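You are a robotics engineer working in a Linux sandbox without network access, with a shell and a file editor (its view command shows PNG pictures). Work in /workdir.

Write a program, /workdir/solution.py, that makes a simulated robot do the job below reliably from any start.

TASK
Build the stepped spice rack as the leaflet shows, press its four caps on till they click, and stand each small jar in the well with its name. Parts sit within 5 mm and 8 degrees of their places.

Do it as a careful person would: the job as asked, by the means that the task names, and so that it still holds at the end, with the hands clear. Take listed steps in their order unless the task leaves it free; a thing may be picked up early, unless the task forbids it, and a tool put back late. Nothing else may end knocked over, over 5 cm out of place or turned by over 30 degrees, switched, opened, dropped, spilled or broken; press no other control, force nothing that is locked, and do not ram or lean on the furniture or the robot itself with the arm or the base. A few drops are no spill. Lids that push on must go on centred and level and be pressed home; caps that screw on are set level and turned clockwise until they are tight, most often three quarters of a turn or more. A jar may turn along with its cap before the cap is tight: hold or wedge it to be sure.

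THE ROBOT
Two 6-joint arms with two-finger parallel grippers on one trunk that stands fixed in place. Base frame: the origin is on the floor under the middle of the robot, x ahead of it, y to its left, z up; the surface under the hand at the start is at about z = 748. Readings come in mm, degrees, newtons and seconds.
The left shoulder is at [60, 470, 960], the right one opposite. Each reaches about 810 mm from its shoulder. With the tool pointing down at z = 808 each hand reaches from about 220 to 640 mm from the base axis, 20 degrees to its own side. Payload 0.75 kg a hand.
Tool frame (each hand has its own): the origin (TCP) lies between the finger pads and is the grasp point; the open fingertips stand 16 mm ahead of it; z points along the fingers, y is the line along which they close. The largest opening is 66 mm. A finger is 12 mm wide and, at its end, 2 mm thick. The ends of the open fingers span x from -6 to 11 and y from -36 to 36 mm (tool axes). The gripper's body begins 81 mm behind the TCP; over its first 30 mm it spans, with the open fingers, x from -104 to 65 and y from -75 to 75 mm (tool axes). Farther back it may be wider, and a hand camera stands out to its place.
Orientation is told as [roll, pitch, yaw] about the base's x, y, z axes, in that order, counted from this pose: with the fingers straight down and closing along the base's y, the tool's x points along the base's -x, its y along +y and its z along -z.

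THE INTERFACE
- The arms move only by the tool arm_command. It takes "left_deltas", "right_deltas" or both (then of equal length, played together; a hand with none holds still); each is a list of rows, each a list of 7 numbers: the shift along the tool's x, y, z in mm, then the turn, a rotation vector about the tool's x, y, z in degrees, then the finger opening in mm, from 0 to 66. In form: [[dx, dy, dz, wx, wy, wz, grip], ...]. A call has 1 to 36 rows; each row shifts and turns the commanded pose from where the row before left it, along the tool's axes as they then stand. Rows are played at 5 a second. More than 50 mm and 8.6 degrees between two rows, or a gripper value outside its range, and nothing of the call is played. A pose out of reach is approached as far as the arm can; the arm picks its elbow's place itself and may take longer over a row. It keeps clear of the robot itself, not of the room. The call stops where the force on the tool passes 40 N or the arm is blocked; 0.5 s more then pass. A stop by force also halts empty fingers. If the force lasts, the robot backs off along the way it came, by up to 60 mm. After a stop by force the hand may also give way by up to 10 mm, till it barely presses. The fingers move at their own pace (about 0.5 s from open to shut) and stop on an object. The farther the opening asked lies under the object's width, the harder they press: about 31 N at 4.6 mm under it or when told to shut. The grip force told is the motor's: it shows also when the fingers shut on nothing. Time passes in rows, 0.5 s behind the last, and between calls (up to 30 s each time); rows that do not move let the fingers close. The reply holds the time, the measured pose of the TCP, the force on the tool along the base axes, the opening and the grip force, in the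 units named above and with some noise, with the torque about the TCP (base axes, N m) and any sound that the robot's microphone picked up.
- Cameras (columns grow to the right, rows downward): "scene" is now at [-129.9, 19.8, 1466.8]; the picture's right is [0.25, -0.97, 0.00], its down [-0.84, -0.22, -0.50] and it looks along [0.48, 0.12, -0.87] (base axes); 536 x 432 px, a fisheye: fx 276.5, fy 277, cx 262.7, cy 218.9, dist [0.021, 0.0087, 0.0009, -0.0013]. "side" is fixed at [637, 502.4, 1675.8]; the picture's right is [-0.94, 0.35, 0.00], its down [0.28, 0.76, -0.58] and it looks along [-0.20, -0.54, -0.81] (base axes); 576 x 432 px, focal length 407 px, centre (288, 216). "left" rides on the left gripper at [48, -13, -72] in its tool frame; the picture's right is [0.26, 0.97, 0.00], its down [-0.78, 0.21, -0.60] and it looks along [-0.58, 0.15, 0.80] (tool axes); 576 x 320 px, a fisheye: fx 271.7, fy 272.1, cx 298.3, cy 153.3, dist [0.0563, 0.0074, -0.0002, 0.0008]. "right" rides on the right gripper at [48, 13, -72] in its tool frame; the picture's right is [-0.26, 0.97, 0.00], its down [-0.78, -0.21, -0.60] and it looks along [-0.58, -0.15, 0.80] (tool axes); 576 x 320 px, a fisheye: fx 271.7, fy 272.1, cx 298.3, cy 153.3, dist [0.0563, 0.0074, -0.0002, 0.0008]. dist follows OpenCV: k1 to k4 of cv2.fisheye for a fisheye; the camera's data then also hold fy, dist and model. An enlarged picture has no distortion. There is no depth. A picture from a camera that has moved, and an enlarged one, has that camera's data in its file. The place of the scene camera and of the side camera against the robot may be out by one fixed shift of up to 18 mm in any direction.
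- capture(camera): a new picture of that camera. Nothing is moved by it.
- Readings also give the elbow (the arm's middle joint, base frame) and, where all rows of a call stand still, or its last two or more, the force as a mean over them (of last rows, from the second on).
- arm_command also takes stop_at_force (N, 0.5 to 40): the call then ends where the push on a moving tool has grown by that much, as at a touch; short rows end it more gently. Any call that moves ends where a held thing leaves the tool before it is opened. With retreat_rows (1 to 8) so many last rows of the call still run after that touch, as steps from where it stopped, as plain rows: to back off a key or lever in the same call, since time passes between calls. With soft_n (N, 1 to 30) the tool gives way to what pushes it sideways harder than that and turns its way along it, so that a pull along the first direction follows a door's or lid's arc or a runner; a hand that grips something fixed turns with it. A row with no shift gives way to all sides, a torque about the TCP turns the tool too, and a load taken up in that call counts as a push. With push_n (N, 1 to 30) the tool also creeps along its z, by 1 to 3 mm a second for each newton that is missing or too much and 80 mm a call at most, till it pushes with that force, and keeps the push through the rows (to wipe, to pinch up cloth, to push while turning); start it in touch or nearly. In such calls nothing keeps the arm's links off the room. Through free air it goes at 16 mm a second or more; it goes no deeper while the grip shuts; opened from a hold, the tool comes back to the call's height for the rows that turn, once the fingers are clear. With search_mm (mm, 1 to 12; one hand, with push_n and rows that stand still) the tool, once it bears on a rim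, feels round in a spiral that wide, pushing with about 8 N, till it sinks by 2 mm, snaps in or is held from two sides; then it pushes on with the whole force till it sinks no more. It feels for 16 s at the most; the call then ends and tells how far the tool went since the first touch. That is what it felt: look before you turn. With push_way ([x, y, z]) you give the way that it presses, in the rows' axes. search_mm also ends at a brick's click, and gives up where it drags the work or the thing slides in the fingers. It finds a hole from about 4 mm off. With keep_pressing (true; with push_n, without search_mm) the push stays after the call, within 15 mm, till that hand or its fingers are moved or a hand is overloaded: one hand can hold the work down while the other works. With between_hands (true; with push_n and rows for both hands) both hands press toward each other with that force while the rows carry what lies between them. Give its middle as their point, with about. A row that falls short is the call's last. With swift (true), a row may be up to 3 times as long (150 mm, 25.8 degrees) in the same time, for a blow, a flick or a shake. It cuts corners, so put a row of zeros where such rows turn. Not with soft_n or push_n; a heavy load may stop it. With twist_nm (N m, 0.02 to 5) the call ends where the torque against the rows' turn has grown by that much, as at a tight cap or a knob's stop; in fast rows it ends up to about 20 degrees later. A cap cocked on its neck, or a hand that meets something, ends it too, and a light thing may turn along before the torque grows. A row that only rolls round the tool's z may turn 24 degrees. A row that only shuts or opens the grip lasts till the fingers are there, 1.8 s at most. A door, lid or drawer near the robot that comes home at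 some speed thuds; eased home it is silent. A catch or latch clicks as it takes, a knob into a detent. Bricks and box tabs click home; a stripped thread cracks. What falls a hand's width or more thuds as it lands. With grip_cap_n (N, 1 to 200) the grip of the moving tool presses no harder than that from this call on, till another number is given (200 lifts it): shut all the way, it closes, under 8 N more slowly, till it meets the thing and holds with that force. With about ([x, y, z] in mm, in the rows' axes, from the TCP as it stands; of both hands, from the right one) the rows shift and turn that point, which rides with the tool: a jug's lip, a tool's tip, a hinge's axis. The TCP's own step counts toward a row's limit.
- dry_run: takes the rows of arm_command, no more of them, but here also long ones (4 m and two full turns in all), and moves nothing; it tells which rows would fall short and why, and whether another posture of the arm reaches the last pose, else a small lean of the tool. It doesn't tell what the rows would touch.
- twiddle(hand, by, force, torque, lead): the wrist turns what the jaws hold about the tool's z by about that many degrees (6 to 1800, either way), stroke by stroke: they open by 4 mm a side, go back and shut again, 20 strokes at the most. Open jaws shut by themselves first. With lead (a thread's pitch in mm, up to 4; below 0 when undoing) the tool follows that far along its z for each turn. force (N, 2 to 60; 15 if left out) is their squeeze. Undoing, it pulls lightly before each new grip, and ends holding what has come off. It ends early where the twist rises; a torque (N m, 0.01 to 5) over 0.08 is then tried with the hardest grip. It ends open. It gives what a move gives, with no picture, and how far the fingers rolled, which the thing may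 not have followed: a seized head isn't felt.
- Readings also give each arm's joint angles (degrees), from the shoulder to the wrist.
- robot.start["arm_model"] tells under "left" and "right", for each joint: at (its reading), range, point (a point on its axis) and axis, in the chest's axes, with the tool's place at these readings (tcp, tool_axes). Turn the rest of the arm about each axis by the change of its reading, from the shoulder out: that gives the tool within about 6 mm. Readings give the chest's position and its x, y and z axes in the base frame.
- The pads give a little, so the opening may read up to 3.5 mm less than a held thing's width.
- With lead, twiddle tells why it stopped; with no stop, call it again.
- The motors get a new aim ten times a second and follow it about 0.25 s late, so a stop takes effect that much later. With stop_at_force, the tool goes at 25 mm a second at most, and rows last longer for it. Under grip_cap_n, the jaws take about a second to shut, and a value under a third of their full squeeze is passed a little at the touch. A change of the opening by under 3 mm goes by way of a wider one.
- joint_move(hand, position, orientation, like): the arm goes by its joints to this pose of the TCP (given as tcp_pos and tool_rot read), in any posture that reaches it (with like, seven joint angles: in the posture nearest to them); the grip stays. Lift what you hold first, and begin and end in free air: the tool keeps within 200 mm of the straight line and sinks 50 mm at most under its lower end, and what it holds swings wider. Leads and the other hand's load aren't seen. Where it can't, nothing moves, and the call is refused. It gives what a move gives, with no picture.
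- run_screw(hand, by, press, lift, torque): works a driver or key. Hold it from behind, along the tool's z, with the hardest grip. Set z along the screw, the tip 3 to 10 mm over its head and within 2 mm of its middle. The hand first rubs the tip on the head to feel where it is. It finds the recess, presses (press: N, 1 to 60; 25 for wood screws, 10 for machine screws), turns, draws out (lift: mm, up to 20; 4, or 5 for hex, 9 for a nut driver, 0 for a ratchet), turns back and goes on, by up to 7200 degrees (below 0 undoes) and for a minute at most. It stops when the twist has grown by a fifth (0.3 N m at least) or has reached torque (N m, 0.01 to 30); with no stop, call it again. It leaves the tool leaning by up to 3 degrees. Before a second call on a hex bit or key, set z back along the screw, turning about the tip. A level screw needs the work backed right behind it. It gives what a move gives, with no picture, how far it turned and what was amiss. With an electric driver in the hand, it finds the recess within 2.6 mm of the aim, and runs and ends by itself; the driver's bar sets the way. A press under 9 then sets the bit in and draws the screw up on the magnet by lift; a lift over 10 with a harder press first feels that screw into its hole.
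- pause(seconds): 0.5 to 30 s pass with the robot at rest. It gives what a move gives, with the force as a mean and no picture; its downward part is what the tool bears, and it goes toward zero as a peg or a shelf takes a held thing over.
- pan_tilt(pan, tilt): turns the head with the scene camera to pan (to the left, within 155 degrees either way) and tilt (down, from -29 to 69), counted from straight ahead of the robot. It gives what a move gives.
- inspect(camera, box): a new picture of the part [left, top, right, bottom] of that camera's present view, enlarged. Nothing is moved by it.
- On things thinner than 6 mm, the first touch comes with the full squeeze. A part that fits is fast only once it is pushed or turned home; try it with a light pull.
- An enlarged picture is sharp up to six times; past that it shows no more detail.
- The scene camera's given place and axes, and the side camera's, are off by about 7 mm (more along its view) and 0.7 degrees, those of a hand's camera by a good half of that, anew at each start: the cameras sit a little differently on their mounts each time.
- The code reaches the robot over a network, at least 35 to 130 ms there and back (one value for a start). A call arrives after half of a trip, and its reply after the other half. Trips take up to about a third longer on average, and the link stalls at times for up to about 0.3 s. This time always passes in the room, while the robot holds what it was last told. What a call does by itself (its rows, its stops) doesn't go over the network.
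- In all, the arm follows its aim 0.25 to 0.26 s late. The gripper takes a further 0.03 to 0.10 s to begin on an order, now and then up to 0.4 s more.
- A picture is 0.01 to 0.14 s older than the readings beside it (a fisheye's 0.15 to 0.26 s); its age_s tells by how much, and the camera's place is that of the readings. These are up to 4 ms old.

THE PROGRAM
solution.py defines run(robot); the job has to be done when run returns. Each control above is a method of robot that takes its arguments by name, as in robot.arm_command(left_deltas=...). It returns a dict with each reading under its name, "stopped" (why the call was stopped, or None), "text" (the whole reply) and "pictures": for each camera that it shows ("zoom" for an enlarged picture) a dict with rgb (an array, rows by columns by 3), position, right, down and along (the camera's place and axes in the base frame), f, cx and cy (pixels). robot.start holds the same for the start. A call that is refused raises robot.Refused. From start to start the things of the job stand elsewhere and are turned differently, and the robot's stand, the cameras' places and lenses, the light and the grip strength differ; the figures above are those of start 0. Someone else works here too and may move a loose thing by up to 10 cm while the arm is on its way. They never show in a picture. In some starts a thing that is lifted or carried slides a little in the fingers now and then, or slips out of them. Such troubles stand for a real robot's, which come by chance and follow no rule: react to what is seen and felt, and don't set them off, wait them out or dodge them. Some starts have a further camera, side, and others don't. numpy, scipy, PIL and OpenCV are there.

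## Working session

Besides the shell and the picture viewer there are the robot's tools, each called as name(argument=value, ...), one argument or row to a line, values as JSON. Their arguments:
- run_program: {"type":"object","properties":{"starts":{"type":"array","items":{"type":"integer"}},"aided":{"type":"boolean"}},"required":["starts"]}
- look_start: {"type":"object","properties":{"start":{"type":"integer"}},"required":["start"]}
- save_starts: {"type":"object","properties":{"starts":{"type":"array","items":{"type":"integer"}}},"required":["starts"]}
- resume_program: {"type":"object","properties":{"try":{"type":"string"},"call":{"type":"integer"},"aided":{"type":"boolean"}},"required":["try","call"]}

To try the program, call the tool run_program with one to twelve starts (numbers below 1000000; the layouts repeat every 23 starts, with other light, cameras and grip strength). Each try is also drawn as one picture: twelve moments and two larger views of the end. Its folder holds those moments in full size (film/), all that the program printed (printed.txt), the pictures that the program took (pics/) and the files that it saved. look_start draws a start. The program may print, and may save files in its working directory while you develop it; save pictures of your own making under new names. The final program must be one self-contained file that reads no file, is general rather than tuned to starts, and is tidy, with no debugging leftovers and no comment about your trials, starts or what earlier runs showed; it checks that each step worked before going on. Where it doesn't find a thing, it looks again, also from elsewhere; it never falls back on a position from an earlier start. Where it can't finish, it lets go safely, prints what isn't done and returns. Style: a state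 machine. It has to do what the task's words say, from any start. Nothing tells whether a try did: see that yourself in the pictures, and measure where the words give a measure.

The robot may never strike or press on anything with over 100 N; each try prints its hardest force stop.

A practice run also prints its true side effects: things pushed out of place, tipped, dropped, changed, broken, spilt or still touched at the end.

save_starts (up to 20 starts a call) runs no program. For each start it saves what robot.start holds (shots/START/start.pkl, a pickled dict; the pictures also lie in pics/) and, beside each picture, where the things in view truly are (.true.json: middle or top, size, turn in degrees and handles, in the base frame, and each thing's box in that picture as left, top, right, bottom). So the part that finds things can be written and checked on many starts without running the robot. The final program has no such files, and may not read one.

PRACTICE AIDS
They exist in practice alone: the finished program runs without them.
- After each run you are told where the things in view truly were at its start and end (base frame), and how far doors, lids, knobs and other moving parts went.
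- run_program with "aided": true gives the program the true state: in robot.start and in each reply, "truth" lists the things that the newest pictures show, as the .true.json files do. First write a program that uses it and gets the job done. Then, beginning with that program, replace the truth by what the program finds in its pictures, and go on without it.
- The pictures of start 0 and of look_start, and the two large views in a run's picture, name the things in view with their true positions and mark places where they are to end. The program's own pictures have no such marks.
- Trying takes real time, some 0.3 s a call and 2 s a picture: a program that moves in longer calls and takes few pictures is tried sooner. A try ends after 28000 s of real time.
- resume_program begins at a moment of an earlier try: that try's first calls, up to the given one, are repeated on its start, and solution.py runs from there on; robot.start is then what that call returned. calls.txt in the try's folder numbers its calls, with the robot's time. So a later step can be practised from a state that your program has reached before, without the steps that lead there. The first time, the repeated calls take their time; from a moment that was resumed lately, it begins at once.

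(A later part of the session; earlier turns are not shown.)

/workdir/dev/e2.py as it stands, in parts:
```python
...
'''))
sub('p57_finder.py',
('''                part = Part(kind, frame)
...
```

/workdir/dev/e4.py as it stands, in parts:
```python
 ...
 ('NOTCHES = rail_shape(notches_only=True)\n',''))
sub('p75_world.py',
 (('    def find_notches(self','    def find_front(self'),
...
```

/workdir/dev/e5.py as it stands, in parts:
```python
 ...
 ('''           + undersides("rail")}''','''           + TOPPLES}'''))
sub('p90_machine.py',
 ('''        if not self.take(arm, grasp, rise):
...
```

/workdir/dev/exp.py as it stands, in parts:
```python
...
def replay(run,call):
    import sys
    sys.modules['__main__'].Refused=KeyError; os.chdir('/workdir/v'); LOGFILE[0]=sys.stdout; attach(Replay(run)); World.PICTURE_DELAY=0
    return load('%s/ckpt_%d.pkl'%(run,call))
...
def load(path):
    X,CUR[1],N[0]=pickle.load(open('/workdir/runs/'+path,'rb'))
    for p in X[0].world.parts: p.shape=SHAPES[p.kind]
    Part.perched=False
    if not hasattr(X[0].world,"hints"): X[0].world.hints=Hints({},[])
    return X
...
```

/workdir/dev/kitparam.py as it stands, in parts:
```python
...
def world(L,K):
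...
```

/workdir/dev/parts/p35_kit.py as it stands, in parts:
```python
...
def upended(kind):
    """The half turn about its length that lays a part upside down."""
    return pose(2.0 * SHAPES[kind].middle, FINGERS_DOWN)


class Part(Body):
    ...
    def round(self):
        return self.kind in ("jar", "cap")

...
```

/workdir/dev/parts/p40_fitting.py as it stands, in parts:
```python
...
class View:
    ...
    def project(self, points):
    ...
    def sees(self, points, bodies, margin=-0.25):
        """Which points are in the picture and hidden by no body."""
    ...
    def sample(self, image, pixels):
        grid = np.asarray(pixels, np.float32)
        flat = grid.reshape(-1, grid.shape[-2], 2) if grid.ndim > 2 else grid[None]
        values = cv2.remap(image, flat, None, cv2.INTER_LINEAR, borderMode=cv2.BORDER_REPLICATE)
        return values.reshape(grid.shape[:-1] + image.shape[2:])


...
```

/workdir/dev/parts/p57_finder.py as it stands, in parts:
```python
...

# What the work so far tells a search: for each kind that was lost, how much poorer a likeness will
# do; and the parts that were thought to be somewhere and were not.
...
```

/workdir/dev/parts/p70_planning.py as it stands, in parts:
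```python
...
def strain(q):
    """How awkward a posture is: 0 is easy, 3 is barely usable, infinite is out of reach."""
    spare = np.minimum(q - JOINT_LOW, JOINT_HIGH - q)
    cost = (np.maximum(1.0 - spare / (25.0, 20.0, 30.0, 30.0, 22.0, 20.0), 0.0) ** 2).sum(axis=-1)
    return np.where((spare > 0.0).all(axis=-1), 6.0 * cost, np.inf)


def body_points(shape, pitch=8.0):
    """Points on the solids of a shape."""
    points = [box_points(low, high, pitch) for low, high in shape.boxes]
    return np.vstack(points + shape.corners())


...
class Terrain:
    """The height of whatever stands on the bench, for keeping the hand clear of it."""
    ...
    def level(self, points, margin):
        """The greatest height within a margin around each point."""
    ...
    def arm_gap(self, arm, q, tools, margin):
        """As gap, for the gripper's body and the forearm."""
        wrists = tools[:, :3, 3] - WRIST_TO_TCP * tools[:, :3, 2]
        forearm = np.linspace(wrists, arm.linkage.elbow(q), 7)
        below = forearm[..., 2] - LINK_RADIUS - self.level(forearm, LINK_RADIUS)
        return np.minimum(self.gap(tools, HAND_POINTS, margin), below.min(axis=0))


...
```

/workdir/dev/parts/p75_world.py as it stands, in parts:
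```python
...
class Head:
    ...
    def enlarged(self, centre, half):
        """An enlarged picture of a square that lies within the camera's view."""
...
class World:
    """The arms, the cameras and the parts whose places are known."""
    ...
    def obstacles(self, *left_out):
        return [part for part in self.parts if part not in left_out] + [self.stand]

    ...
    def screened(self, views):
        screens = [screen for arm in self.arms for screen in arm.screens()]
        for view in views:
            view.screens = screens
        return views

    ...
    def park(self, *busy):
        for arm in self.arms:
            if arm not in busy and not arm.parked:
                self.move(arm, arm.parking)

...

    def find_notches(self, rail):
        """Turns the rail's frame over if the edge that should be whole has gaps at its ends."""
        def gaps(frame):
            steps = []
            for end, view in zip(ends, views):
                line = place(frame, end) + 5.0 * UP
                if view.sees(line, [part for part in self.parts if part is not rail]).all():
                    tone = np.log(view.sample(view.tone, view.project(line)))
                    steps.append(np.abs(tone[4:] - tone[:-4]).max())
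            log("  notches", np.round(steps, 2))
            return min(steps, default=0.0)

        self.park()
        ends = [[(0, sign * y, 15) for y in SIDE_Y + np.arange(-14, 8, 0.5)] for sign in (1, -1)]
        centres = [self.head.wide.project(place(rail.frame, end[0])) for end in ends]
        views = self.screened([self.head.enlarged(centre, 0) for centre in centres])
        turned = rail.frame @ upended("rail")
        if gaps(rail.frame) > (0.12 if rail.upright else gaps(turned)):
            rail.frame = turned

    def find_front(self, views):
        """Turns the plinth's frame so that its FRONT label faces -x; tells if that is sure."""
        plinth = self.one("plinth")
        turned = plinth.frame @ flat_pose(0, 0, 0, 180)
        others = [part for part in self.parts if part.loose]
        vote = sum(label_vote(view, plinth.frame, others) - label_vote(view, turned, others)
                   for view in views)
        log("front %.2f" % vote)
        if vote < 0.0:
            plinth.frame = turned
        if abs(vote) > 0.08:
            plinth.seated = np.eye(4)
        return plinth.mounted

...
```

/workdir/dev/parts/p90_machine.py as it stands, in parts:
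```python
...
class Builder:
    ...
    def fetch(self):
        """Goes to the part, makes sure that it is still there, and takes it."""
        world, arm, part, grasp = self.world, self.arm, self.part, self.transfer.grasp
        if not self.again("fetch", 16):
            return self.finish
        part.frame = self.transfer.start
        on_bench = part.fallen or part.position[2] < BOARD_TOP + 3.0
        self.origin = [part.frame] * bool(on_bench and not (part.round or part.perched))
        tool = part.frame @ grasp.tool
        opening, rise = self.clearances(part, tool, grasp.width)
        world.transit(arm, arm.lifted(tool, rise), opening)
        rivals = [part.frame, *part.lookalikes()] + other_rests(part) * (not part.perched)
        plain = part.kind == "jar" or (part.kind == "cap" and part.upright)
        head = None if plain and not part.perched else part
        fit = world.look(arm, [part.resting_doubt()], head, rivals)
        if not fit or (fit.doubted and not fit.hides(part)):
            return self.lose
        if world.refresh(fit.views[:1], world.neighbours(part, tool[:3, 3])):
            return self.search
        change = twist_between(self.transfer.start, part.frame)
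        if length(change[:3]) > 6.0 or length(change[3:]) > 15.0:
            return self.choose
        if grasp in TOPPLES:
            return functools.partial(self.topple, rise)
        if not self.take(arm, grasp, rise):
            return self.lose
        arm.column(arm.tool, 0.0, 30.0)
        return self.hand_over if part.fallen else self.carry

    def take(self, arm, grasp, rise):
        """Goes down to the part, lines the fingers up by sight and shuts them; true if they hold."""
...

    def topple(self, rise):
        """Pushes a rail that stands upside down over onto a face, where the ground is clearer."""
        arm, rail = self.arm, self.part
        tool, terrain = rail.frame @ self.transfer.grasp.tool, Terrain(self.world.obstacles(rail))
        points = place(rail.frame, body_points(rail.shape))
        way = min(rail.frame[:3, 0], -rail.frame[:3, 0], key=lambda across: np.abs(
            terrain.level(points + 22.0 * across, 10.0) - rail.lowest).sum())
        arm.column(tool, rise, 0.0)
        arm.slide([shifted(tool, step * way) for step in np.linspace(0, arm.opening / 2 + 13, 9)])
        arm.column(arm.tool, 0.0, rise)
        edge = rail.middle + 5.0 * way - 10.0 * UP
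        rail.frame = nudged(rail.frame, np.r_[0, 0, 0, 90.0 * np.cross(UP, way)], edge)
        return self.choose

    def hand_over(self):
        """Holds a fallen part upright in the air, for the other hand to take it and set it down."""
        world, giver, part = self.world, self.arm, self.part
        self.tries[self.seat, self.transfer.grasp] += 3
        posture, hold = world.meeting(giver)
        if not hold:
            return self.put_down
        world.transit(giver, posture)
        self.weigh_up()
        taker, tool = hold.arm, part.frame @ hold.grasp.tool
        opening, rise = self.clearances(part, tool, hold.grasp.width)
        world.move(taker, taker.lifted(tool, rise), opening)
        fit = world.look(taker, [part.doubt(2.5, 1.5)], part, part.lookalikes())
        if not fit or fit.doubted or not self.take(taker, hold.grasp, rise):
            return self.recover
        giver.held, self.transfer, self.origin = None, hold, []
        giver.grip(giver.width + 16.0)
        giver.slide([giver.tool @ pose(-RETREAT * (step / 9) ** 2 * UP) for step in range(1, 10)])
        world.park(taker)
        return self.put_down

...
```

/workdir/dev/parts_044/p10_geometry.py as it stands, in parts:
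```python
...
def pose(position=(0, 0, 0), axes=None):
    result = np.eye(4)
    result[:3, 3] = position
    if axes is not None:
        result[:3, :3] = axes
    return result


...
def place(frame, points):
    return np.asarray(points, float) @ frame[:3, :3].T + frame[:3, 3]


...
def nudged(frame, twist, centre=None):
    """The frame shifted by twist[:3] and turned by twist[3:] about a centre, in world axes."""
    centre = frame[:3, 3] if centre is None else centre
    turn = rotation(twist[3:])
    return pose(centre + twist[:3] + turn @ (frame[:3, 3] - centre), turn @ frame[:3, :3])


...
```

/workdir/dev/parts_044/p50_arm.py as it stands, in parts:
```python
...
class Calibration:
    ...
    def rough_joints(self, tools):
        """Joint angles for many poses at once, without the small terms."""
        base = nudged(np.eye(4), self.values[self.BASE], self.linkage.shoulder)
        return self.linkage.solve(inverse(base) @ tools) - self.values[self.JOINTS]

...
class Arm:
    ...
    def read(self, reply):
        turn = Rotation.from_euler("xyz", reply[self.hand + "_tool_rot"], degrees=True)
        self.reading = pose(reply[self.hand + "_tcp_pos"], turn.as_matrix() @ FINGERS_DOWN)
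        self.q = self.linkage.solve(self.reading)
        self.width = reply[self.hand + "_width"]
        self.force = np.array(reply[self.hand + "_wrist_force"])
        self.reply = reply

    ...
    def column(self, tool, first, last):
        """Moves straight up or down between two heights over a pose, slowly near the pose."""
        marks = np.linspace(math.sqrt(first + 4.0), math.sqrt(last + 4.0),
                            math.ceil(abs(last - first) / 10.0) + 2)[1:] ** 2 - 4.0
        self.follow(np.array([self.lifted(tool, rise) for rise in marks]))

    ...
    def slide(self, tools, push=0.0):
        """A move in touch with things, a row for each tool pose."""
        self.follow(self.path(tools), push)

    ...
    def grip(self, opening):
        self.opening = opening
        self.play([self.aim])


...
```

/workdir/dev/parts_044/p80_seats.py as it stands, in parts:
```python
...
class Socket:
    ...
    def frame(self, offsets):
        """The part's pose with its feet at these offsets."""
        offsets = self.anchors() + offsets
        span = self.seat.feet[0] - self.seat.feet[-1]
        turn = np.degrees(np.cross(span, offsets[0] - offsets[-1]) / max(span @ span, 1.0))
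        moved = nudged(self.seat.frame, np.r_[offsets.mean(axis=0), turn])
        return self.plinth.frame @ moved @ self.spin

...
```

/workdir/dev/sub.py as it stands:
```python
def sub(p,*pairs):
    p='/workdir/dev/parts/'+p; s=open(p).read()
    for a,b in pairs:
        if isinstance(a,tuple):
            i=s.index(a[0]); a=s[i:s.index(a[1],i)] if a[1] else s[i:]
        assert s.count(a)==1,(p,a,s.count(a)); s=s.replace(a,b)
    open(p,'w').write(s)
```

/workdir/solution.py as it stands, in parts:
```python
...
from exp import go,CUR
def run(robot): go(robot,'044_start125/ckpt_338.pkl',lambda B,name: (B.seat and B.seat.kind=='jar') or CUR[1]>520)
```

```bash
cd /workdir/dev; python - <<'EOF'
from sub import sub
sub('p90_machine.py',
 ('''        if grasp in TOPPLES:
            return functools.partial(self.topple, rise)
        if not self.take(arm, grasp, rise):
            return self.lose
''','''        if not self.take(arm, grasp, rise):
            return self.lose
        if grasp in TOPPLES:
            return self.topple
'''),
 (('    def topple(self, rise):','    def hand_over(self):'),'''    def topple(self):
        """Rolls a rail that stands upside down over one edge, and lets it sink onto that face."""
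        arm, rail, start = self.arm, self.part, self.arm.load
        terrain, options = Terrain(self.world.obstacles(rail)), []
        for way in start[:3, 0], -start[:3, 0]:
            edge = place(start, 20.0 * UP) + 5.0 * way
            *rolled, lying = (nudged(start, np.r_[0.5 * UP, angle * np.cross(UP, way)], edge)
                              for angle in (*range(4, 45, 4), 90))
            tools = np.array(rolled) @ arm.grasp
            q, points = arm.calibration.rough_joints(tools), body_points(rail.shape)
            if strain(q).max() < 9.0 and terrain.arm_gap(arm, q, tools, 8.0).min() > 4.0:
                uneven = np.abs(terrain.level(place(lying, points), 10.0) - edge[2]).mean()
                options.append((uneven + strain(q).max(), tools, lying))
        if not options:
            arm.column(arm.tool, 0.0, 30.0)
            self.origin = []
            return self.put_down
        _, tools, rail.frame = min(options, key=lambda option: option[0])
        arm.slide(list(tools))
        arm.held = None
        arm.grip(self.transfer.grasp.width + 9.0)
        arm.slide([tools[-1] @ pose(-back * UP) for back in range(4, 45, 5)])
        return self.choose

'''))
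EOF
sed -n '/^class Arm/,$p' parts/p50_arm.py; python mock.py 0 2>&1 | tail -20 | cut -c1-200; cat mock.py | head -50
```

```text
class Arm:
    """One arm with its gripper. Poses are true ones, in the frame of the head camera's survey."""

    GIVE = np.array([0.14, 0.14, 0.13, 0.55, 0.45, 0.55])
    FRICTION = np.array([0.17, 0.10, 0.37, 0.15, 0.15, 0.15])
    LOADED_FRICTION = np.array([0.0, 0.09, 0.0, 0.0, 0.0, 0.0])

    def __init__(self, robot, hand):
        self.robot, self.hand = robot, hand
        self.side = 1.0 if hand == "left" else -1.0
        shoulder = np.add(robot.start["arm_model"][hand]["point"][1], robot.start["chest position"])
        self.linkage = Linkage(shoulder, hand == "left")
        self.read(robot.start)
        self.aim = self.reading
        self.opening = FULL_OPENING
        self.held, self.grasp = None, None
        told = View(robot.start["pictures"][hand]).told
        self.calibration = Calibration(self.linkage, inverse(self.reading) @ told)
        self.parking = self.linkage.solve(pose((150.0, 720.0 * self.side, 1100.0),
                                               tool_axes(60.0 * self.side)))

    def read(self, reply):
        turn = Rotation.from_euler("xyz", reply[self.hand + "_tool_rot"], degrees=True)
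        self.reading = pose(reply[self.hand + "_tcp_pos"], turn.as_matrix() @ FINGERS_DOWN)
        self.q = self.linkage.solve(self.reading)
        self.width = reply[self.hand + "_width"]
        self.force = np.array(reply[self.hand + "_wrist_force"])
        self.reply = reply

    @property
    def tool(self):
        return self.calibration.tool(self.q)

    @property
    def load(self):
        """The pose of the held part."""
        return self.tool @ inverse(self.grasp)

    @property
    def idle(self):
        """The command under which the arm stays where it is and pushes on nothing."""
        return self.linkage.forward(self.q + self.lead(self.q, np.zeros(6)))

    @property
    def parked(self):
        return np.abs(self.q - self.parking).max() < 8.0

    def effort(self, tool, point):
        """Ranks tool poses by their strain, and like ones by how far from the camera a point is."""
        return strain(self.calibration.joints(tool)) + 0.002 * place(inverse(tool), point)[0]

    def limbs(self, q):
        """The hand, the upper arm and the forearm in a posture."""
        points = self.linkage.chain(q)[1]
        found = [(self.calibration.tool(q), gripper_shape(self.width, HAND_BOXES))]
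        for start, end in zip(points[1:3], points[2:4]):
            axes = Rotation.align_vectors(end - start, UP)[0].as_matrix()
            link = Shape().drum(0, 0, LINK_RADIUS, -40.0, length(end - start) + 40.0)
            found.append((pose(start, axes), link))
        return [Part("robot", frame, shape=shape) for frame, shape in found]

    def screens(self):
        """The arm as bodies that hide things from other cameras, each with a margin."""
        return list(zip(self.limbs(self.q), (3.0, 10.0, 10.0)))

    def yielding(self, q, force, point=None):
        """How far the joints give way to a force on the tool."""
        return self.GIVE * np.degrees(force @ self.linkage.jacobian(q, point)[:3]) / 1000.0

    def lead(self, q, way):
        """How far the command must run ahead of joints that move this way."""
        weight = self.linkage.weight(q)
        friction = self.FRICTION + self.LOADED_FRICTION * np.abs(weight)
        lead = np.sign(way) * friction - self.GIVE * weight
        if self.held:
            middle = place(self.linkage.forward(q) @ inverse(self.grasp), self.held.shape.middle)
            lead += self.yielding(q, WEIGHTS[self.held.kind] * UP, middle)
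        return lead

    def swing(self, q):
        """A move by the joints through free air; unlike rows, it leaves no drift in the command."""
        aim = self.linkage.forward(q + self.lead(q, q - self.q))
        angles = Rotation.from_matrix(aim[:3, :3] @ FINGERS_DOWN).as_euler("xyz", degrees=True)
        try:
            self.read(self.robot.call("joint_move", hand=self.hand, position=aim[:3, 3].tolist(),
                                      orientation=angles.tolist(),
                                      like=np.insert(q, 2, 0.0).tolist()))
        except self.robot.Refused:
            log("   REFUSED", __import__('sys').exc_info()[1])
            return self.travel([q])
        self.aim = self.idle if self.reply["stopped"] else aim
        if self.reply["stopped"]:
            raise Bumped(self.reply["stopped"])

    def rows(self, aims):
        """The rows that lead the command through these poses, split where a step is too long."""
        rows = []
        for aim in aims:
            twist = twist_between(self.aim, aim)
            count = math.ceil(max(length(twist[:3]) / 49.0, length(twist[3:]) / 8.4, 1e-6))
            for stop in [nudged(self.aim, twist * k / count) for k in range(1, count)] + [aim]:
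                step = inverse(self.aim) @ stop
                rows.append([*step[:3, 3].tolist(), *rotation_vector(step[:3, :3]).tolist(),
                             float(self.opening)])
                self.aim = stop
        return rows

    def aims(self, path, push):
        """The commands that lead the joints along a path while the tool pushes (N, world axes)."""
        if not np.isfinite(path).all():
            raise Bumped("out of reach")
        q, lead, aims = self.q, self.linkage.solve(self.aim) - self.q, []
        friction = lead - self.lead(q, np.zeros(6))
        for target, force in zip(path, np.broadcast_to(push, (len(path), 3))):
            give = self.yielding(target, force)
            way = np.where(np.abs(target - q) < 0.02, target - q + give, target - q)
            lead = self.lead(target, np.zeros(6))
            most = self.lead(target, np.ones(6)) - lead
            friction = np.clip(friction + 2.0 * most * way / 0.16, -most, most)
            aims.append(self.linkage.forward(target + lead + friction + give))
            q = target
        return aims

    def play(self, aims):
        send({self: self.rows(aims)})

    def follow(self, path, push=0.0):
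        """Moves through joint readings, a row each."""
        self.play(self.aims(path, push))

    def relax(self):
        """Sets the command so that the hand pushes on nothing."""
        self.play([self.idle])

    def travel(self, stations):
        """Rows along straight lines in joint space, easing in and out."""
        fine = np.vstack([self.crossing(a, b) for a, b in zip([self.q, *stations], stations)])
        tools = np.array([self.linkage.forward(q) for q in fine])
        steps = np.abs(np.diff(tools, axis=0))
        effort = np.maximum(np.linalg.norm(steps[:, :3, 3], axis=1) / 42.0,
                            np.linalg.norm(steps[:, :3, :3], axis=(1, 2)) / 0.18)
        effort = np.r_[0.0, np.cumsum(effort + 1e-9)]
        rows = math.ceil(effort[-1]) + 2
        pace = np.minimum(np.minimum(np.arange(rows), np.arange(rows)[::-1]) + 1.0, 3.0)
        marks = effort[-1] * np.cumsum(pace) / pace.sum()
        self.follow(np.array([np.interp(marks, effort, joint) for joint in fine.T]).T)

    def crossing(self, start, end, laps=None):
        """Postures between two: straight in the joints, or, with laps given, with the load level.

        The level way turns the tool about the vertical, the short way round or with a lap more.
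        """
        path = np.linspace(start, end, math.ceil(np.abs(end - start).max() / 3.0) + 2)
        if laps is None:
            return path
        tools = np.array([self.linkage.forward(q) for q in path])
        first, last = tools[0, :3, :3], tools[-1, :3, :3]
        turn = wrap(yaw_of(last[:, 1:]) - yaw_of(first[:, 1:]))
        turn -= laps * math.copysign(360.0, turn)
        rest = rotation_vector(about_z(-turn) @ last @ first.T)
        for tool, share in zip(tools, np.linspace(0.0, 1.0, len(tools))):
            axes = about_z(share * turn) @ rotation(share * rest) @ first
            tool[:] = pose(tool[:3, 3] + WRIST_TO_TCP * (axes[:, 2] - tool[:3, 2]), axes)
        path = self.linkage.solve(tools)
        smooth = np.abs(np.diff(path, axis=0)).max() < 20.0
        return path if smooth and np.isfinite(strain(path[2:-2])).all() else None

    def lifts(self, tools, rise):
        """The shifts that raise tool poses by this much, drawn in where the reach would not do."""
        wrists = tools[..., :3, 3] - WRIST_TO_TCP * tools[..., :3, 2] - self.calibration.shoulder
        reach = np.maximum(np.linalg.norm(wrists, axis=-1), 598.0 - rise / 30.0)
        level = np.sqrt(np.maximum(reach**2 - (wrists[..., 2] + rise) ** 2, 0.0))
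        excess = np.maximum(np.linalg.norm(wrists[..., :2], axis=-1) - level, 0.0)
        return rise * UP - excess[..., None] * unit(wrists * (1, 1, 0))

    def lifted(self, tool, rise):
        """The posture with the tool this much higher."""
        return self.calibration.joints(shifted(tool, self.lifts(tool, rise)))

    def column(self, tool, first, last):
        """Moves straight up or down between two heights over a pose, slowly near the pose."""
        marks = np.linspace(math.sqrt(first + 4.0), math.sqrt(last + 4.0),
                            math.ceil(abs(last - first) / 10.0) + 2)[1:] ** 2 - 4.0
        self.follow(np.array([self.lifted(tool, rise) for rise in marks]))

    def go(self, tool):
        """A short move through free air."""
        q = self.calibration.joints(tool)
        if not np.isfinite(q).all():
            raise Bumped("out of reach")
        self.swing(q)

    def path(self, tools):
        return np.array([self.calibration.joints(tool) for tool in tools])

    def slide(self, tools, push=0.0):
        """A move in touch with things, a row for each tool pose."""
        self.follow(self.path(tools), push)

    def lean(self, tool, push):
        """Pushes (N, world axes) on what the tool touches at this pose."""
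        q = self.calibration.joints(tool)
        give = self.yielding(q, push)
        self.play([self.linkage.forward(q + self.lead(q, give) + give)] * 2)

    def grip(self, opening):
        self.opening = opening
        self.play([self.aim])


def send(rows):
    """Plays the rows of one arm, or as many rows of each arm together."""
    robot, count = next(iter(rows)).robot, min(map(len, rows.values()))
    for first in range(0, count, ROWS_PER_CALL):
        reply = robot.call("arm_command", **{arm.hand + "_deltas": own[first:first + ROWS_PER_CALL]
                                             for arm, own in rows.items()})
        for arm in rows:
            arm.read(reply)
            arm.aim = arm.idle if reply["stopped"] else arm.aim
        if reply["stopped"]:
            raise Bumped(reply["stopped"])


Backing off: 'types.SimpleNamespace' object has no attribute 'merit'
Backing off: 'types.SimpleNamespace' object has no attribute 'merit'
Backing off: 'types.SimpleNamespace' object has no attribute 'merit'
Backing off: 'types.SimpleNamespace' object has no attribute 'merit'
Backing off: 'types.SimpleNamespace' object has no attribute 'merit'
Backing off: 'types.SimpleNamespace' object has no attribute 'merit'
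Backing off: 'types.SimpleNamespace' object has no attribute 'merit'
Backing off: 'types.SimpleNamespace' object has no attribute 'merit'
Backing off: 'types.SimpleNamespace' object has no attribute 'merit'
Not done: left side, right side, light shelf, dark shelf, left cap of the light shelf, right cap of the light shelf, left cap of the dark shelf, right cap of the dark shelf, rail, rose jar, sumac jar,
143
left: side [550.  85. 768.] 0 pick 0.5 put 0.5 [('plinth', 50)]
left: side [ 385. -150.  760.] 0 pick 0.0 put 3.2 [('dill', 30)]
"""smoke test of the state machine with an ideal robot (no pictures)"""
from data import *
import sys,types,random
LOGFILE[0]=open('/tmp/mock%s.txt'%sys.argv[1],'w')
class R(FakeRobot):
    def __init__(s):
        super().__init__(); s.calls=0; s.leans=0
    def reply(s,arm,aim,text=''):
        q=arm.linkage.solve(aim); q=q-arm.lead(q,np.zeros(6)); T=arm.linkage.forward(q); s.calls+=1
        w=arm.opening
        if w==0 and B.transfer and B.transfer.grasp.width: w=B.transfer.grasp.width-2
        if STATE[0]=='press': text='heard: snap' if 'lean' in [f.name for f in __import__('traceback').extract_stack()] else ''
        h=arm.hand
        return {h+'_tool_rot':Rotation.from_matrix(T[:3,:3]@FINGERS_DOWN).as_euler('xyz',degrees=True),h+'_tcp_pos':T[:3,3],h+'_width':w,h+'_wrist_force':[0,0,0],'stopped':None,'text':text,'time_s':s.calls}
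    def joint_move(s,hand,position,orientation,like):
        arm=B.world.arms[hand=='right']; return s.reply(arm,pose(position,Rotation.from_euler('xyz',orientation,degrees=True).as_matrix()@FINGERS_DOWN))
    def arm_command(s,**kw):
        out={}
        [out.update(r) for r in list(map(lambda arm: s.reply(arm,arm.aim),[a for a in B.world.arms if a.hand+'_deltas' in kw]))]
        return out
Body.loose=False; STATE=[None]; Arm.FRICTION=Arm.FRICTION*1e-3; Arm.LOADED_FRICTION=Arm.LOADED_FRICTION*0; Arm.GIVE=Arm.GIVE*1e-3
def cp(self,state): state=getattr(state,'func',state); STATE[0]=state.__name__; log('['+state.__name__+']')
Builder.checkpoint=cp; Builder.felt_height=lambda s:0.0
def look(self,arm,doubts=(),head=None,rivals=None):
    if arm.held: arm.held.frame=arm.load
    if random.random()<P: return None
    return types.SimpleNamespace(doubted=[],views=[])
World.confirms=lambda s,p:random.random()>0.1; World.look=look; World.follow_rack=lambda s,v:False; World.refresh=lambda s,v,p:[]
def discover(self,*a):
    for p in ALL:
        if p not in self.parts: self.parts.append(p)
World.tour=lambda s,a,b:[]; World.discover=discover; World.sift=discover; World.screened=lambda s,v:v; World.calibrate=lambda s,a,b:[]
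P=float(sys.argv[2]) if len(sys.argv)>2 else 0
r=R(); B=Builder(r); W=B.world; W.parts=layout(int(sys.argv[1]))
W.parts=[p for p in W.parts if p.kind!='cap' or p.upright]
while W.missing('cap'):
    c=Part('cap',np.eye(4)); F=[f for f in Planner(W.arms,c,W.obstacles()+[Body(Shape().box((-140,-200,0),(140,200,20)),W.one('plinth').frame)]).free_places([Body(Shape().drum(0,0,50,0,30),p.frame) for p in W.loose()]) if f[0,3]<600]
    c.frame=F[len(F)*len(W.missing('cap'))//5]; W.parts.append(c)
ALL=list(W.parts); W.one('plinth').seated=np.eye(4)
W.head=types.SimpleNamespace(zoom=lambda *a:None,tiles=lambda:[])
for a in W.arms: a.swing(a.parking)
B.run(B.choose); print(r.calls)
if B.seat and B.candidates()+[p for p in ALL if p.name==B.seat.name and not p.mounted]:
    for p in [p for p in ALL if p.name==B.seat.name and not p.mounted]:
        pl=Planner(W.arms,p,W.obstacles(p)); a=pl.easiest([p.frame]); b=pl.easiest([B.goal])
        print('left:',p.name,p.position.round(),round(lean_of(p.frame)),'pick',a and round(a.cost,1),'put',b and round(b.cost,1),[(o.name,round(float(o.shape.distance(place(inverse(o.frame),[p.middle]))[0]))) for o in W.obstacles(p) if o.shape.distance(place(inverse(o.frame),[p.middle]))[0]<60 and o.kind!='board'])
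```

```bash
cd /workdir/dev; python - <<'EOF'
from sub import sub
sub('p90_machine.py',
 (('            if strain(q).max() < 9.0 and','        _, tools, rail.frame = min'),
 '''            uneven = np.abs(terrain.level(place(lying, points), 10.0) - edge[2]).mean()
            if np.isfinite(q).all() and terrain.arm_gap(arm, q, tools, 8.0).min() > 4.0:
                options.append((uneven + strain(q).max(), tools, lying))
        if not options:
            return self.finish
'''))
s=open('mock.py').read()
s=s.replace("types.SimpleNamespace(doubted=[],views=[])","types.SimpleNamespace(doubted=[],views=[],unknowns=[0],merit=lambda u:1.2,hides=lambda p:False)\nWorld.find_notches=lambda s,r:None; World.count_jars=lambda s,a,b:None")
open('mock.py','w').write(s)
EOF
python mock.py 0 2>&1 | tail -3 | cut -c1-200; sed -i 's/CUR\[1\]>520/CUR[1]>440/' ../solution.py
```

```text
The rack is built and filled.
272
```

resume_program(
  try="044_start125",
  call=338,
)

```text
start 125: the program ran to its end; ended at 855 s after 114 calls; force stops 0; side effects: none; picture: runs/046_start125/film.png
truly, at the start (base frame, mm): spice rack plinth middle [543.0, -62.0, 770.0], turned -90.0 degrees; stepped side middle [378.0, 29.0, 822.0], turned 180.0 degrees; stepped side middle [377.0, -151.0, 822.0], turned 180.0 degrees; small salt jar middle [368.0, -388.0, 795.0], turned -179.0 degrees; small paprika jar middle [498.0, -265.0, 795.0], turned 106.0 degrees; small dill jar middle [320.0, -478.0, 795.0], turned -116.0 degrees; small turmeric jar middle [502.0, -350.0, 795.0], turned -167.0 degrees; small pepper jar middle [322.0, -67.0, 795.0], turned -101.0 degrees; light jar shelf middle [484.0, 209.0, 767.0], turned 0.0 degrees; small cinnamon jar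 middle [471.0, -430.0, 795.0], turned -145.0 degrees; small poppy jar middle [673.0, -337.0, 783.0], turned -93.0 degrees; small curry jar middle [403.0, -295.0, 795.0], turned 105.0 degrees; small sumac jar middle [550.0, -435.0, 795.0], turned -155.0 degrees; small rose jar middle [545.0, -561.0, 768.0], turned 176.0 degrees; dark jar shelf middle [548.0, 365.0, 767.0], turned 22.0 degrees; notched rail middle [484.0, 142.0, 770.0], turned 0.0 degrees
truly, at the end (base frame, mm): spice rack plinth middle [544.0, -62.0, 770.0], turned -90.0 degrees; stepped side middle [544.0, 83.0, 830.0], turned -90.0 degrees; stepped side middle [543.0, -207.0, 830.0], turned -90.0 degrees; small salt jar middle [368.0, -388.0, 795.0], turned -179.0 degrees; small paprika jar middle [498.0, -265.0, 795.0], turned 106.0 degrees; small dill jar middle [320.0, -478.0, 795.0], turned -116.0 degrees; small turmeric jar middle [502.0, -350.0, 795.0], turned -167.0 degrees; small pepper jar middle [322.0, -67.0, 795.0], turned -101.0 degrees; light jar shelf middle [501.0, -61.0, 805.0], turned -90.0 degrees; small cinnamon jar middle [471.0, -430.0, 795.0], turned -145.0 degrees; small poppy jar middle [673.0, -337.0, 783.0], turned -93.0 degrees; small curry jar middle [403.0, -295.0, 795.0], turned 105.0 degrees; small sumac jar middle [550.0, -435.0, 795.0], turned -155.0 degrees; small rose jar middle [545.0, -561.0, 768.0], turned 176.0 degrees; dark jar shelf middle [564.0, -62.0, 853.0], turned -90.0 degrees; notched rail middle [606.0, -42.0, 847.0], turned -91.0 degrees
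```

```bash
cd /workdir; grep -av "rival\|own \|near " runs/046_start125/log.txt | head -70 | cut -c1-200
```

```text
[search call 338 t 639 cpu 0 real 0]
  rack [(0.95, [-0.4, 0.3, 0.1]), (0.91, [0.2, 0.3, 0.1]), (0.91, [0.2, 0.3, 0.1])]
[choose call 349 t 644 cpu 15 real 28]
  notches [0.02 0.34]
STEP rail cost 8.5 [('right', 610.0, -65.0)] grasp [-0. 82. 23.] tilt 40
[fetch call 351 t 644 cpu 16 real 37]
   look 80 sup 0.85 711 | rail 0.90 93 w0.49 (-0.1 0 0.1 0.2 0 0.1) | cam (-0.1 -0.3 0.8 0 -0.1 0)
[choose call 354 t 666 cpu 17 real 45]
  notches [0.33 0.06]
STEP rail cost 10.9 [('right', 610.0, -65.0)] grasp [-0. 67. 23.] tilt 40
[fetch call 357 t 674 cpu 17 real 52]
   look 81 sup 0.86 680 | rail 0.84 100 w0.51 (-0.8 -0.2 1.2 -0.9 -0.1 -0.7) | cam (-2.3 0 1.5 -0.3 0.2 -0.7)
   look 82 sup 0.60 87 | rail 0.82 37 w0.76 (0 0 -0.7 0 0 -0.4) | cam (0.3 0.9 -0.6 0.1 0.4 0.2)
  before closing [-2.34 -0.81  2.2  -1.04 -0.04 -0.32]
  width 9.4
[carry call 365 t 687 cpu 18 real 64]
[insert call 366 t 690 cpu 18 real 66]
   look 83 sup 0.92 772 | rail 0.93 75 w0.52 (-1.0 1.1 0 0.4 0.5 0) | plinth 0.93 635 w0.88 (-0.1 -0.1 0 0 0 -0.1) | side 0.79 26 w0.76 (0.1 -0.1 0 0.1 0 0) | side 0.83 24 w0.83 (0.1 -0.3 0 -0.1 0 0) 
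[tap call 368 t 690 cpu 20 real 72]
  tap 0.0 12.7 [[2.1, -2.2, 11.2], [3.4, -2.5, 13.5]]
[sink call 370 t 695 cpu 20 real 76]
  sweep -4.5 -2.8 [[0.2, -1.6, -4.2], [-0.9, -1.8, -2.1]]
  home -0.4 [[-0.4, 0.7, -0.5], [-0.8, 0.4, -0.3]]
[check call 377 t 714 cpu 20 real 94]
   look 84 sup 0.83 745 | rail 0.32 50 w0.30 (-0.1 -1.4 -0.1 -0.8 -0.1 -0.4) | plinth 0.94 641 w0.90 (0.2 0.1 0 0 0 0) | side 0.80 28 w0.72 (0 -0.3 0 -0.2 0 0.1) | side 0.89 25 w0.89 (-0.2 -0.4 0 0.1 
   look 85 sup 0.88 775 | rail 0.45 41 w0.36 (-0.8 0 0.9 0.5 -1.1 0.4) | plinth 0.93 666 w0.90 (-0.4 0.1 0 0 0 0) | side 0.79 27 w0.74 (0 -0.4 0 -0.2 0 0.1) | side 0.86 30 w0.69 (0.1 -0.3 0 0.2 0 0) |
   look 86 sup 0.88 763 | rail 0.56 31 w0.36 (0 0 0.1 1.9 -1.7 4.0) | plinth 0.92 633 w0.88 (0.1 0.1 0 0 0 0) | side 0.84 31 w0.72 (0.3 -0.2 0 -0.1 0 0.1) | side 0.79 15 w0.68 (0 -0.2 0 0.2 0 0) | cam
  STAYS [[-14.6, -2.1, 24.5], [13.4, 0.0, 19.9]]
   look 87 sup 0.88 759 | rail 0.49 23 w0.30 (1.4 0.3 0.3 -2.4 1.3 -1.7) | plinth 0.92 634 w0.89 (0.1 0 0 0 0 0) | side 0.79 30 w0.71 (0.1 -0.3 0 -0.1 0 0.1) | side 0.78 14 w0.68 (-0.1 -0.2 0 0.2 0 0)
[choose call 389 t 730 cpu 28 real 121]
  notches [0.21 0.41]
[make_way call 392 t 738 cpu 29 real 126]
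[choose call 392 t 738 cpu 29 real 126]
[make_way call 392 t 738 cpu 29 real 126]
[choose call 392 t 738 cpu 29 real 126]
[make_way call 392 t 738 cpu 29 real 126]
[lose call 392 t 738 cpu 29 real 126]
[search call 392 t 738 cpu 29 real 126]
  rack [(0.94, [-0.0, -0.2, -0.0]), (0.87, [0.6, -0.2, -0.0]), (0.87, [0.6, -0.2, -0.0])]
[choose call 402 t 738 cpu 43 real 149]
  notches [0.13 0.03]
STEP rail cost 15.4 [('right', 431.0, -51.0), ('right', 610.0, -65.0)] grasp [  0. -80.  20.] tilt 40
[fetch call 404 t 738 cpu 43 real 159]
   look 88 sup 0.84 713 | rail 0.74 82 w0.30 (0.5 1.0 -0.9 -2.0 1.6 -1.6) | cam (-0.3 -0.3 0.2 0 -0.2 -0.1)
   look 89 sup 0.75 91 | rail 0.53 9 w0.47 (0.3 0 0 0 0 0.4) | cam (-0.1 -0.2 -0.1 0.2 -0.1 0)
  before closing [ 0.21 -2.18 -0.63 -0.14  0.06  0.41]
  width 0.2
[lose call 413 t 768 cpu 44 real 174]
[search call 413 t 768 cpu 44 real 174]
   look 90 sup 0.81 339 | cam (-3.2 -0.4 0.6 -0.2 -0.3 0)
   look 91 sup 0.81 231 | cam (0.4 0.7 1.0 -0.2 0.3 0.1)
  rack [(0.94, [0.0, 0.0, 0.0]), (0.87, [0.7, -0.0, -0.0]), (0.87, [0.7, -0.0, -0.0])]
[choose call 430 t 799 cpu 60 real 225]
  notches [0.06 0.02]
  notches [0.11 0.03]
[make_way call 432 t 799 cpu 60 real 235]
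[lose call 432 t 799 cpu 60 real 235]
[search call 432 t 799 cpu 60 real 235]
   look 92 sup 0.83 139 | cam (0.6 -0.3 -0.5 0 0.1 -0.1)
   look 93 sup 0.97 100 | cam (0.1 0.5 -0.8 -0.3 0.1 0)
  rack [(0.95, [-0.0, -0.0, 0.0]), (0.87, [0.6, -0.0, -0.0]), (0.87, [0.6, -0.0, -0.0])]
[choose call 452 t 854 cpu 76 real 288]
```

```bash
cd /workdir/dev; python - <<'EOF'
from sub import sub
sub('p75_world.py',
 (('    def find_notches(self','    def find_front(self'),
 '''    def find_notches(self, rail):
        """Turns the rail's frame over if the edge that should be whole breaks off at notches."""
        self.park()
        ends = self.head.wide.project(place(rail.frame, [(0, SIDE_Y, 0), (0, -SIDE_Y, 0)]))
        views = self.screened([self.head.enlarged(end, 0) for end in ends])
        others, turned = self.obstacles(rail, self.stand), rail.frame @ upended("rail")
        own, other = (unbroken_edge(frame, views, others) for frame in (rail.frame, turned))
        log("  notches", own, other)
        if own < 305.0 and (rail.upright or own < other):
            rail.frame = turned

'''),
 ('return [part for part in self.parts if part not in left_out] + [self.stand]','return [part for part in (*self.parts, self.stand) if part not in left_out]'))
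sub('p57_finder.py',('''# What the work so far''','''def unbroken_edge(frame, views, others):
    """How long the upper half of a rail at this pose runs on unbroken; a view for each end."""
    reach, total = np.arange(115.0, 172.0, 0.5), 0.0
    for end, view in zip((1, -1), views):
        line = place(frame, [(0, end * y, 15) for y in reach]) + 5.0 * UP
        tone = np.log(view.sample(view.tone, view.project(line)))
        first = np.argmax(np.r_[np.abs(tone[4:] - tone[:-4]).max(axis=1) > 0.1, True]) + 3
        total += reach[first] if view.sees(line[:first + 6], others, 1.0).all() else np.inf
    return total


# What the work so far'''))
EOF
cat > t73.py <<'EOF'
from exp import *
import sys
sys.modules['__main__'].Refused=KeyError
for run,call,rail,parts,vs in pickle.load(open('/workdir/v/rails.pkl','rb')):
    print(run[-3:],[unbroken_edge(rail.frame@pose((0,d,0)),vs,[p for p in parts if p is not rail]) for d in (-11,0,11)],end=' | ')
EOF
python t73.py | sed 's/np.float64//g'; sed -i 's/CUR\[1\]>440/CUR[1]>440 or (name=="search" and CUR[1]>340)/' ../solution.py
```

```text
102 [(314.5), (314.5), (314.5)] | 103 [(315.0), (315.0), (315.0)] | 105 [(314.5), (314.5), (314.5)] | 106 [(314.5), (314.5), (314.5)] | 107 [(315.0), (315.0), (315.0)] | 108 [(314.5), (314.5), (314.5)] | 109 [(316.0), (316.0), (316.0)] | 110 [(315.0), (315.0), (315.0)] | 111 [(315.0), (315.0), (315.0)] | 112 [(316.0), (316.0), (316.0)] | 104 [(316.0), (316.0), (316.0)] | 113 [(315.5), (315.5), (315.5)] | 114 [(314.5), (314.5), (314.5)] | 115 [(315.0), (315.0), (315.0)] | 116 [(315.0), (315.0), (315.0)] | 117 [(315.0), (315.0), (315.0)] | 118 [(315.5), (315.5), (315.5)] | 119 [(315.5), (315.5), (315.5)] | 120 [(314.5), (314.5), (314.5)] | 121 [(315.0), (315.0), (315.0)] | 122 [(316.0), (316.0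), (316.0)] | 130 [(314.5), (314.5), (314.5)] | 123 [(314.5), (314.5), (314.5)] | 124 [(314.5), (314.5), (314.5)] | 125 [(314.5), (314.5), (314.5)] | 126 [(315.0), (315.0), (315.0)] | 127 [(315.0), (315.0), (315.0)] | 128 [(315.5), (315.5), (315.5)] | 129 [(315.5), (315.5), (315.5)] | 131 [(314.5), (314.5), (314.5)] | 132 [(315.5), (315.5), (315.5)] | 133 [(315.0), (315.0), (315.0)] | 134 [(316.5), (316.5), (316.5)] | 135 [(316.0), (316.0), (316.0)] | 125 [(288.5), (288.5), (288.5)] | 
```

resume_program(
  try="044_start125",
  call=338,
)

```text
start 125: the program ran to its end; ended at 686 s after 26 calls; force stops 0; side effects: none; picture: runs/047_start125/film.png
truly, at the start (base frame, mm): spice rack plinth middle [543.0, -62.0, 770.0], turned -90.0 degrees; stepped side middle [378.0, 29.0, 822.0], turned 180.0 degrees; stepped side middle [377.0, -151.0, 822.0], turned 180.0 degrees; small salt jar middle [368.0, -388.0, 795.0], turned -179.0 degrees; small paprika jar middle [498.0, -265.0, 795.0], turned 106.0 degrees; small dill jar middle [320.0, -478.0, 795.0], turned -116.0 degrees; small turmeric jar middle [502.0, -350.0, 795.0], turned -167.0 degrees; small pepper jar middle [322.0, -67.0, 795.0], turned -101.0 degrees; light jar shelf middle [484.0, 209.0, 767.0], turned 0.0 degrees; small cinnamon jar middle [471.0, -430.0, 795.0], turned -145.0 degrees; small poppy jar middle [673.0, -337.0, 783.0], turned -93.0 degrees; small curry jar middle [403.0, -295.0, 795.0], turned 105.0 degrees; small sumac jar middle [550.0, -435.0, 795.0], turned -155.0 degrees; small rose jar middle [545.0, -561.0, 768.0], turned 176.0 degrees; dark jar shelf middle [548.0, 365.0, 767.0], turned 22.0 degrees; notched rail middle [484.0, 142.0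, 770.0], turned 0.0 degrees
truly, at the end (base frame, mm): spice rack plinth middle [544.0, -62.0, 770.0], turned -90.0 degrees; stepped side middle [544.0, 83.0, 830.0], turned -90.0 degrees; stepped side middle [543.0, -207.0, 830.0], turned -90.0 degrees; small salt jar middle [368.0, -388.0, 795.0], turned -179.0 degrees; small paprika jar middle [498.0, -265.0, 795.0], turned 106.0 degrees; small dill jar middle [320.0, -478.0, 795.0], turned -116.0 degrees; small turmeric jar middle [502.0, -350.0, 795.0], turned -167.0 degrees; small pepper jar middle [322.0, -67.0, 795.0], turned -101.0 degrees; light jar shelf middle [501.0, -61.0, 805.0], turned -90.0 degrees; small cinnamon jar middle [471.0, -430.0, 795.0], turned -145.0 degrees; small poppy jar middle [673.0, -337.0, 783.0], turned -93.0 degrees; small curry jar middle [403.0, -295.0, 795.0], turned 105.0 degrees; small sumac jar middle [550.0, -435.0, 795.0], turned -155.0 degrees; small rose jar middle [545.0, -561.0, 768.0], turned 176.0 degrees; dark jar shelf middle [564.0, -62.0, 853.0], turned -90.0 degrees; notched rail middle [407.0, -20.0, 770.0], turned -85.0 degrees
Not done: rail, rose jar, sumac jar, curry jar, poppy jar, cinnamon jar, pepper jar, turmeric jar, dill jar, paprika jar, salt jar
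```

```bash
cd /workdir; grep -av "rival\|own \|near " runs/047_start125/log.txt | head -70 | cut -c1-160
```

```text
[search call 338 t 639 cpu 0 real 0]
  rack [(0.95, [-0.4, 0.3, 0.1]), (0.91, [0.2, 0.3, 0.1]), (0.9, [0.2, 0.3, 0.1])]
[choose call 349 t 644 cpu 12 real 23]
  notches 288.0 280.0
STEP rail cost 0.0 [('right', 413.0, -43.0)] grasp [ -0. -54. -10.] tilt 0
[fetch call 351 t 644 cpu 12 real 30]
   look 80 sup 0.84 625 | rail 0.90 100 w0.66 (0 0 0 0 0 0) | cam (-0.9 -0.2 0.6 -0.3 -0.2 -0.2)
[choose call 354 t 663 cpu 14 real 36]
STEP rail cost 0.0 [('right', 411.0, -24.0)] grasp [ -0. -46. -10.] tilt 0
[fetch call 354 t 663 cpu 14 real 36]
   look 81 sup 0.81 552 | rail 0.78 87 w0.27 (0.3 0 -0.7 -0.1 0 0) | cam (0.4 0.2 -0.1 -0.1 0 -0.2)
   look 82 sup 0.79 93 | rail 0.87 27 w0.71 (-1.0 -0.1 -0.4 0 0 0.4) | cam (-0.3 0.3 1.3 0 0.1 -0.2)
  before closing [-0.36  0.55 -0.1  -0.42  0.08  0.41]
  width 8.9
[topple call 360 t 676 cpu 15 real 47]
[finish call 360 t 676 cpu 15 real 47]
```

```bash
cd /workdir/dev; cat > t74.py <<'EOF'
from exp import *
import sys
World.shown=lambda s,f:None
B,name=replay('047_start125',354); W=B.world
rail=W.one('rail'); terrain=Terrain(W.obstacles(rail))
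for arm in W.arms:
  for g in TOPPLES:
    start=rail.frame; r=[]
    for way in start[:3, 0], -start[:3, 0]:
        edge = place(start, 20.0 * UP) + 5.0 * way
        *rolled, lying = (nudged(start, np.r_[0.5 * UP, angle * np.cross(UP, way)], edge) for angle in (*range(4, 45, 4), 90))
        tools = np.array(rolled) @ g.tool
        q=arm.calibration.rough_joints(tools)
        r.append((round(way[0]),float(strain(q).max().round(1)),np.isfinite(q).all() and round(terrain.arm_gap(arm,q,tools,8.0).min())))
    print(arm.hand,(start@g.tool)[:3,3].round(),(start@g.tool)[:3,0].round(1),r)
EOF
python t74.py | sed 's/np.False_/-/g'; cat parts/p45_gripper.py | head -20
```

```text
left [416. -79. 791.] [-0.1  1.  -0. ] [(-1, inf, -), (1, inf, -)]
left [416. -74. 793.] [-0.1  1.  -0.3] [(-1, 6.2, -20), (1, inf, -)]
left [415. -70. 794.] [-0.1  0.9 -0.5] [(-1, 1.2, -12), (1, inf, -)]
left [415. -70. 791.] [ 0.1 -1.   0. ] [(-1, inf, -), (1, inf, -)]
left [416. -74. 793.] [ 0.1 -1.  -0.3] [(-1, inf, -), (1, inf, -)]
left [416. -78. 794.] [ 0.1 -0.9 -0.5] [(-1, inf, -), (1, inf, -)]
left [412. -29. 791.] [-0.1  1.  -0. ] [(-1, inf, -26), (1, inf, -)]
left [411. -24. 793.] [-0.1  1.  -0.3] [(-1, 0.2, 8), (1, inf, -)]
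left [411. -20. 794.] [-0.1  0.9 -0.5] [(-1, 3.3, 24), (1, inf, -)]
left [411. -20. 791.] [ 0.1 -1.   0. ] [(-1, inf, -19), (1, inf, -)]
left [411. -24. 793.] [ 0.1 -1.  -0.3] [(-1, inf, -), (1, inf, -)]
left [412. -29. 794.] [ 0.1 -0.9 -0.5] [(-1, inf, -), (1, inf, -)]
left [407.  21. 790.] [-0.1  1.  -0. ] [(-1, 0.3, 0), (1, inf, -)]
left [406.  25. 792.] [-0.1  1.  -0.3] [(-1, 0.0, 26), (1, inf, -)]
left [406.  30. 793.] [-0.1  0.9 -0.5] [(-1, inf, 24), (1, inf, -72)]
left [406.  30. 790.] [ 0.1 -1.   0. ] [(-1, inf, -12), (1, inf, -)]
left [406.  25. 792.] [ 0.1 -1.  -0.3] [(-1, inf, -31), (1, inf, -)]
left [407.  21. 793.] [ 0.1 -0.9 -0.5] [(-1, inf, -), (1, inf, -)]
right [416. -79. 791.] [-0.1  1.  -0. ] [(-1, inf, -26), (1, inf, -)]
right [416. -74. 793.] [-0.1  1.  -0.3] [(-1, inf, -20), (1, inf, -)]
right [415. -70. 794.] [-0.1  0.9 -0.5] [(-1, inf, -12), (1, inf, -)]
right [415. -70. 791.] [ 0.1 -1.   0. ] [(-1, 0.0, -25), (1, inf, -)]
right [416. -74. 793.] [ 0.1 -1.  -0.3] [(-1, 2.6, -15), (1, inf, -)]
right [416. -78. 794.] [ 0.1 -0.9 -0.5] [(-1, inf, -3), (1, inf, -87)]
right [412. -29. 791.] [-0.1  1.  -0. ] [(-1, inf, -26), (1, inf, -)]
right [411. -24. 793.] [-0.1  1.  -0.3] [(-1, inf, 8), (1, inf, -)]
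right [411. -20. 794.] [-0.1  0.9 -0.5] [(-1, inf, -), (1, inf, -)]
right [411. -20. 791.] [ 0.1 -1.   0. ] [(-1, 0.3, -19), (1, inf, -)]
right [411. -24. 793.] [ 0.1 -1.  -0.3] [(-1, 1.0, -32), (1, inf, -)]
right [412. -29. 794.] [ 0.1 -0.9 -0.5] [(-1, inf, -34), (1, inf, -)]
right [407.  21. 790.] [-0.1  1.  -0. ] [(-1, inf, 0), (1, inf, -)]
right [406.  25. 792.] [-0.1  1.  -0.3] [(-1, inf, -), (1, inf, -)]
right [406.  30. 793.] [-0.1  0.9 -0.5] [(-1, inf, -), (1, inf, -)]
right [406.  30. 790.] [ 0.1 -1.   0. ] [(-1, 8.0, -12), (1, inf, -)]
right [406.  25. 792.] [ 0.1 -1.  -0.3] [(-1, 0.3, -31), (1, inf, -)]
right [407.  21. 793.] [ 0.1 -0.9 -0.5] [(-1, inf, -47), (1, inf, -)]
# ----------------------------------------------------------------------------------------------
# The gripper's form, in tool axes
# ----------------------------------------------------------------------------------------------

FULL_OPENING = 66.0
FINGERTIP = np.array([4.5, 0.0, 16.5])
LINK_RADIUS = 45.0
FINGER_SECTIONS = np.array([  # depth behind the tip, x from, x to, y from, y to
    (0.0, -1.0, 10.5, 0.0, 2.0), (16.0, -6.5, 13.0, 0.0, 8.2), (45.0, -17.0, 18.0, 0.0, 20.0),
    (64.0, -25.0, 30.0, 0.0, 27.0), (92.0, -25.0, 30.0, 0.0, 27.0)])
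HAND_BOXES = (((-36, -75, -112), (30, 75, -77)), ((28, -32, -100), (66, 32, -67)),
              ((-114, -25, -140), (-60, 25, -86)), ((-62, -25, -130), (-30, 25, -90)),
              ((-40, -40, -240), (40, 40, -112)))


def finger_points(opening, depths, across=2):
    """Points around both fingers at these depths behind the tips: (finger, depth, point, xyz)."""
    depths = np.asarray(depths, float)
    x0, x1, y0, y1 = (np.interp(depths, FINGER_SECTIONS[:, 0], column)
                      for column in FINGER_SECTIONS.T[1:])
```

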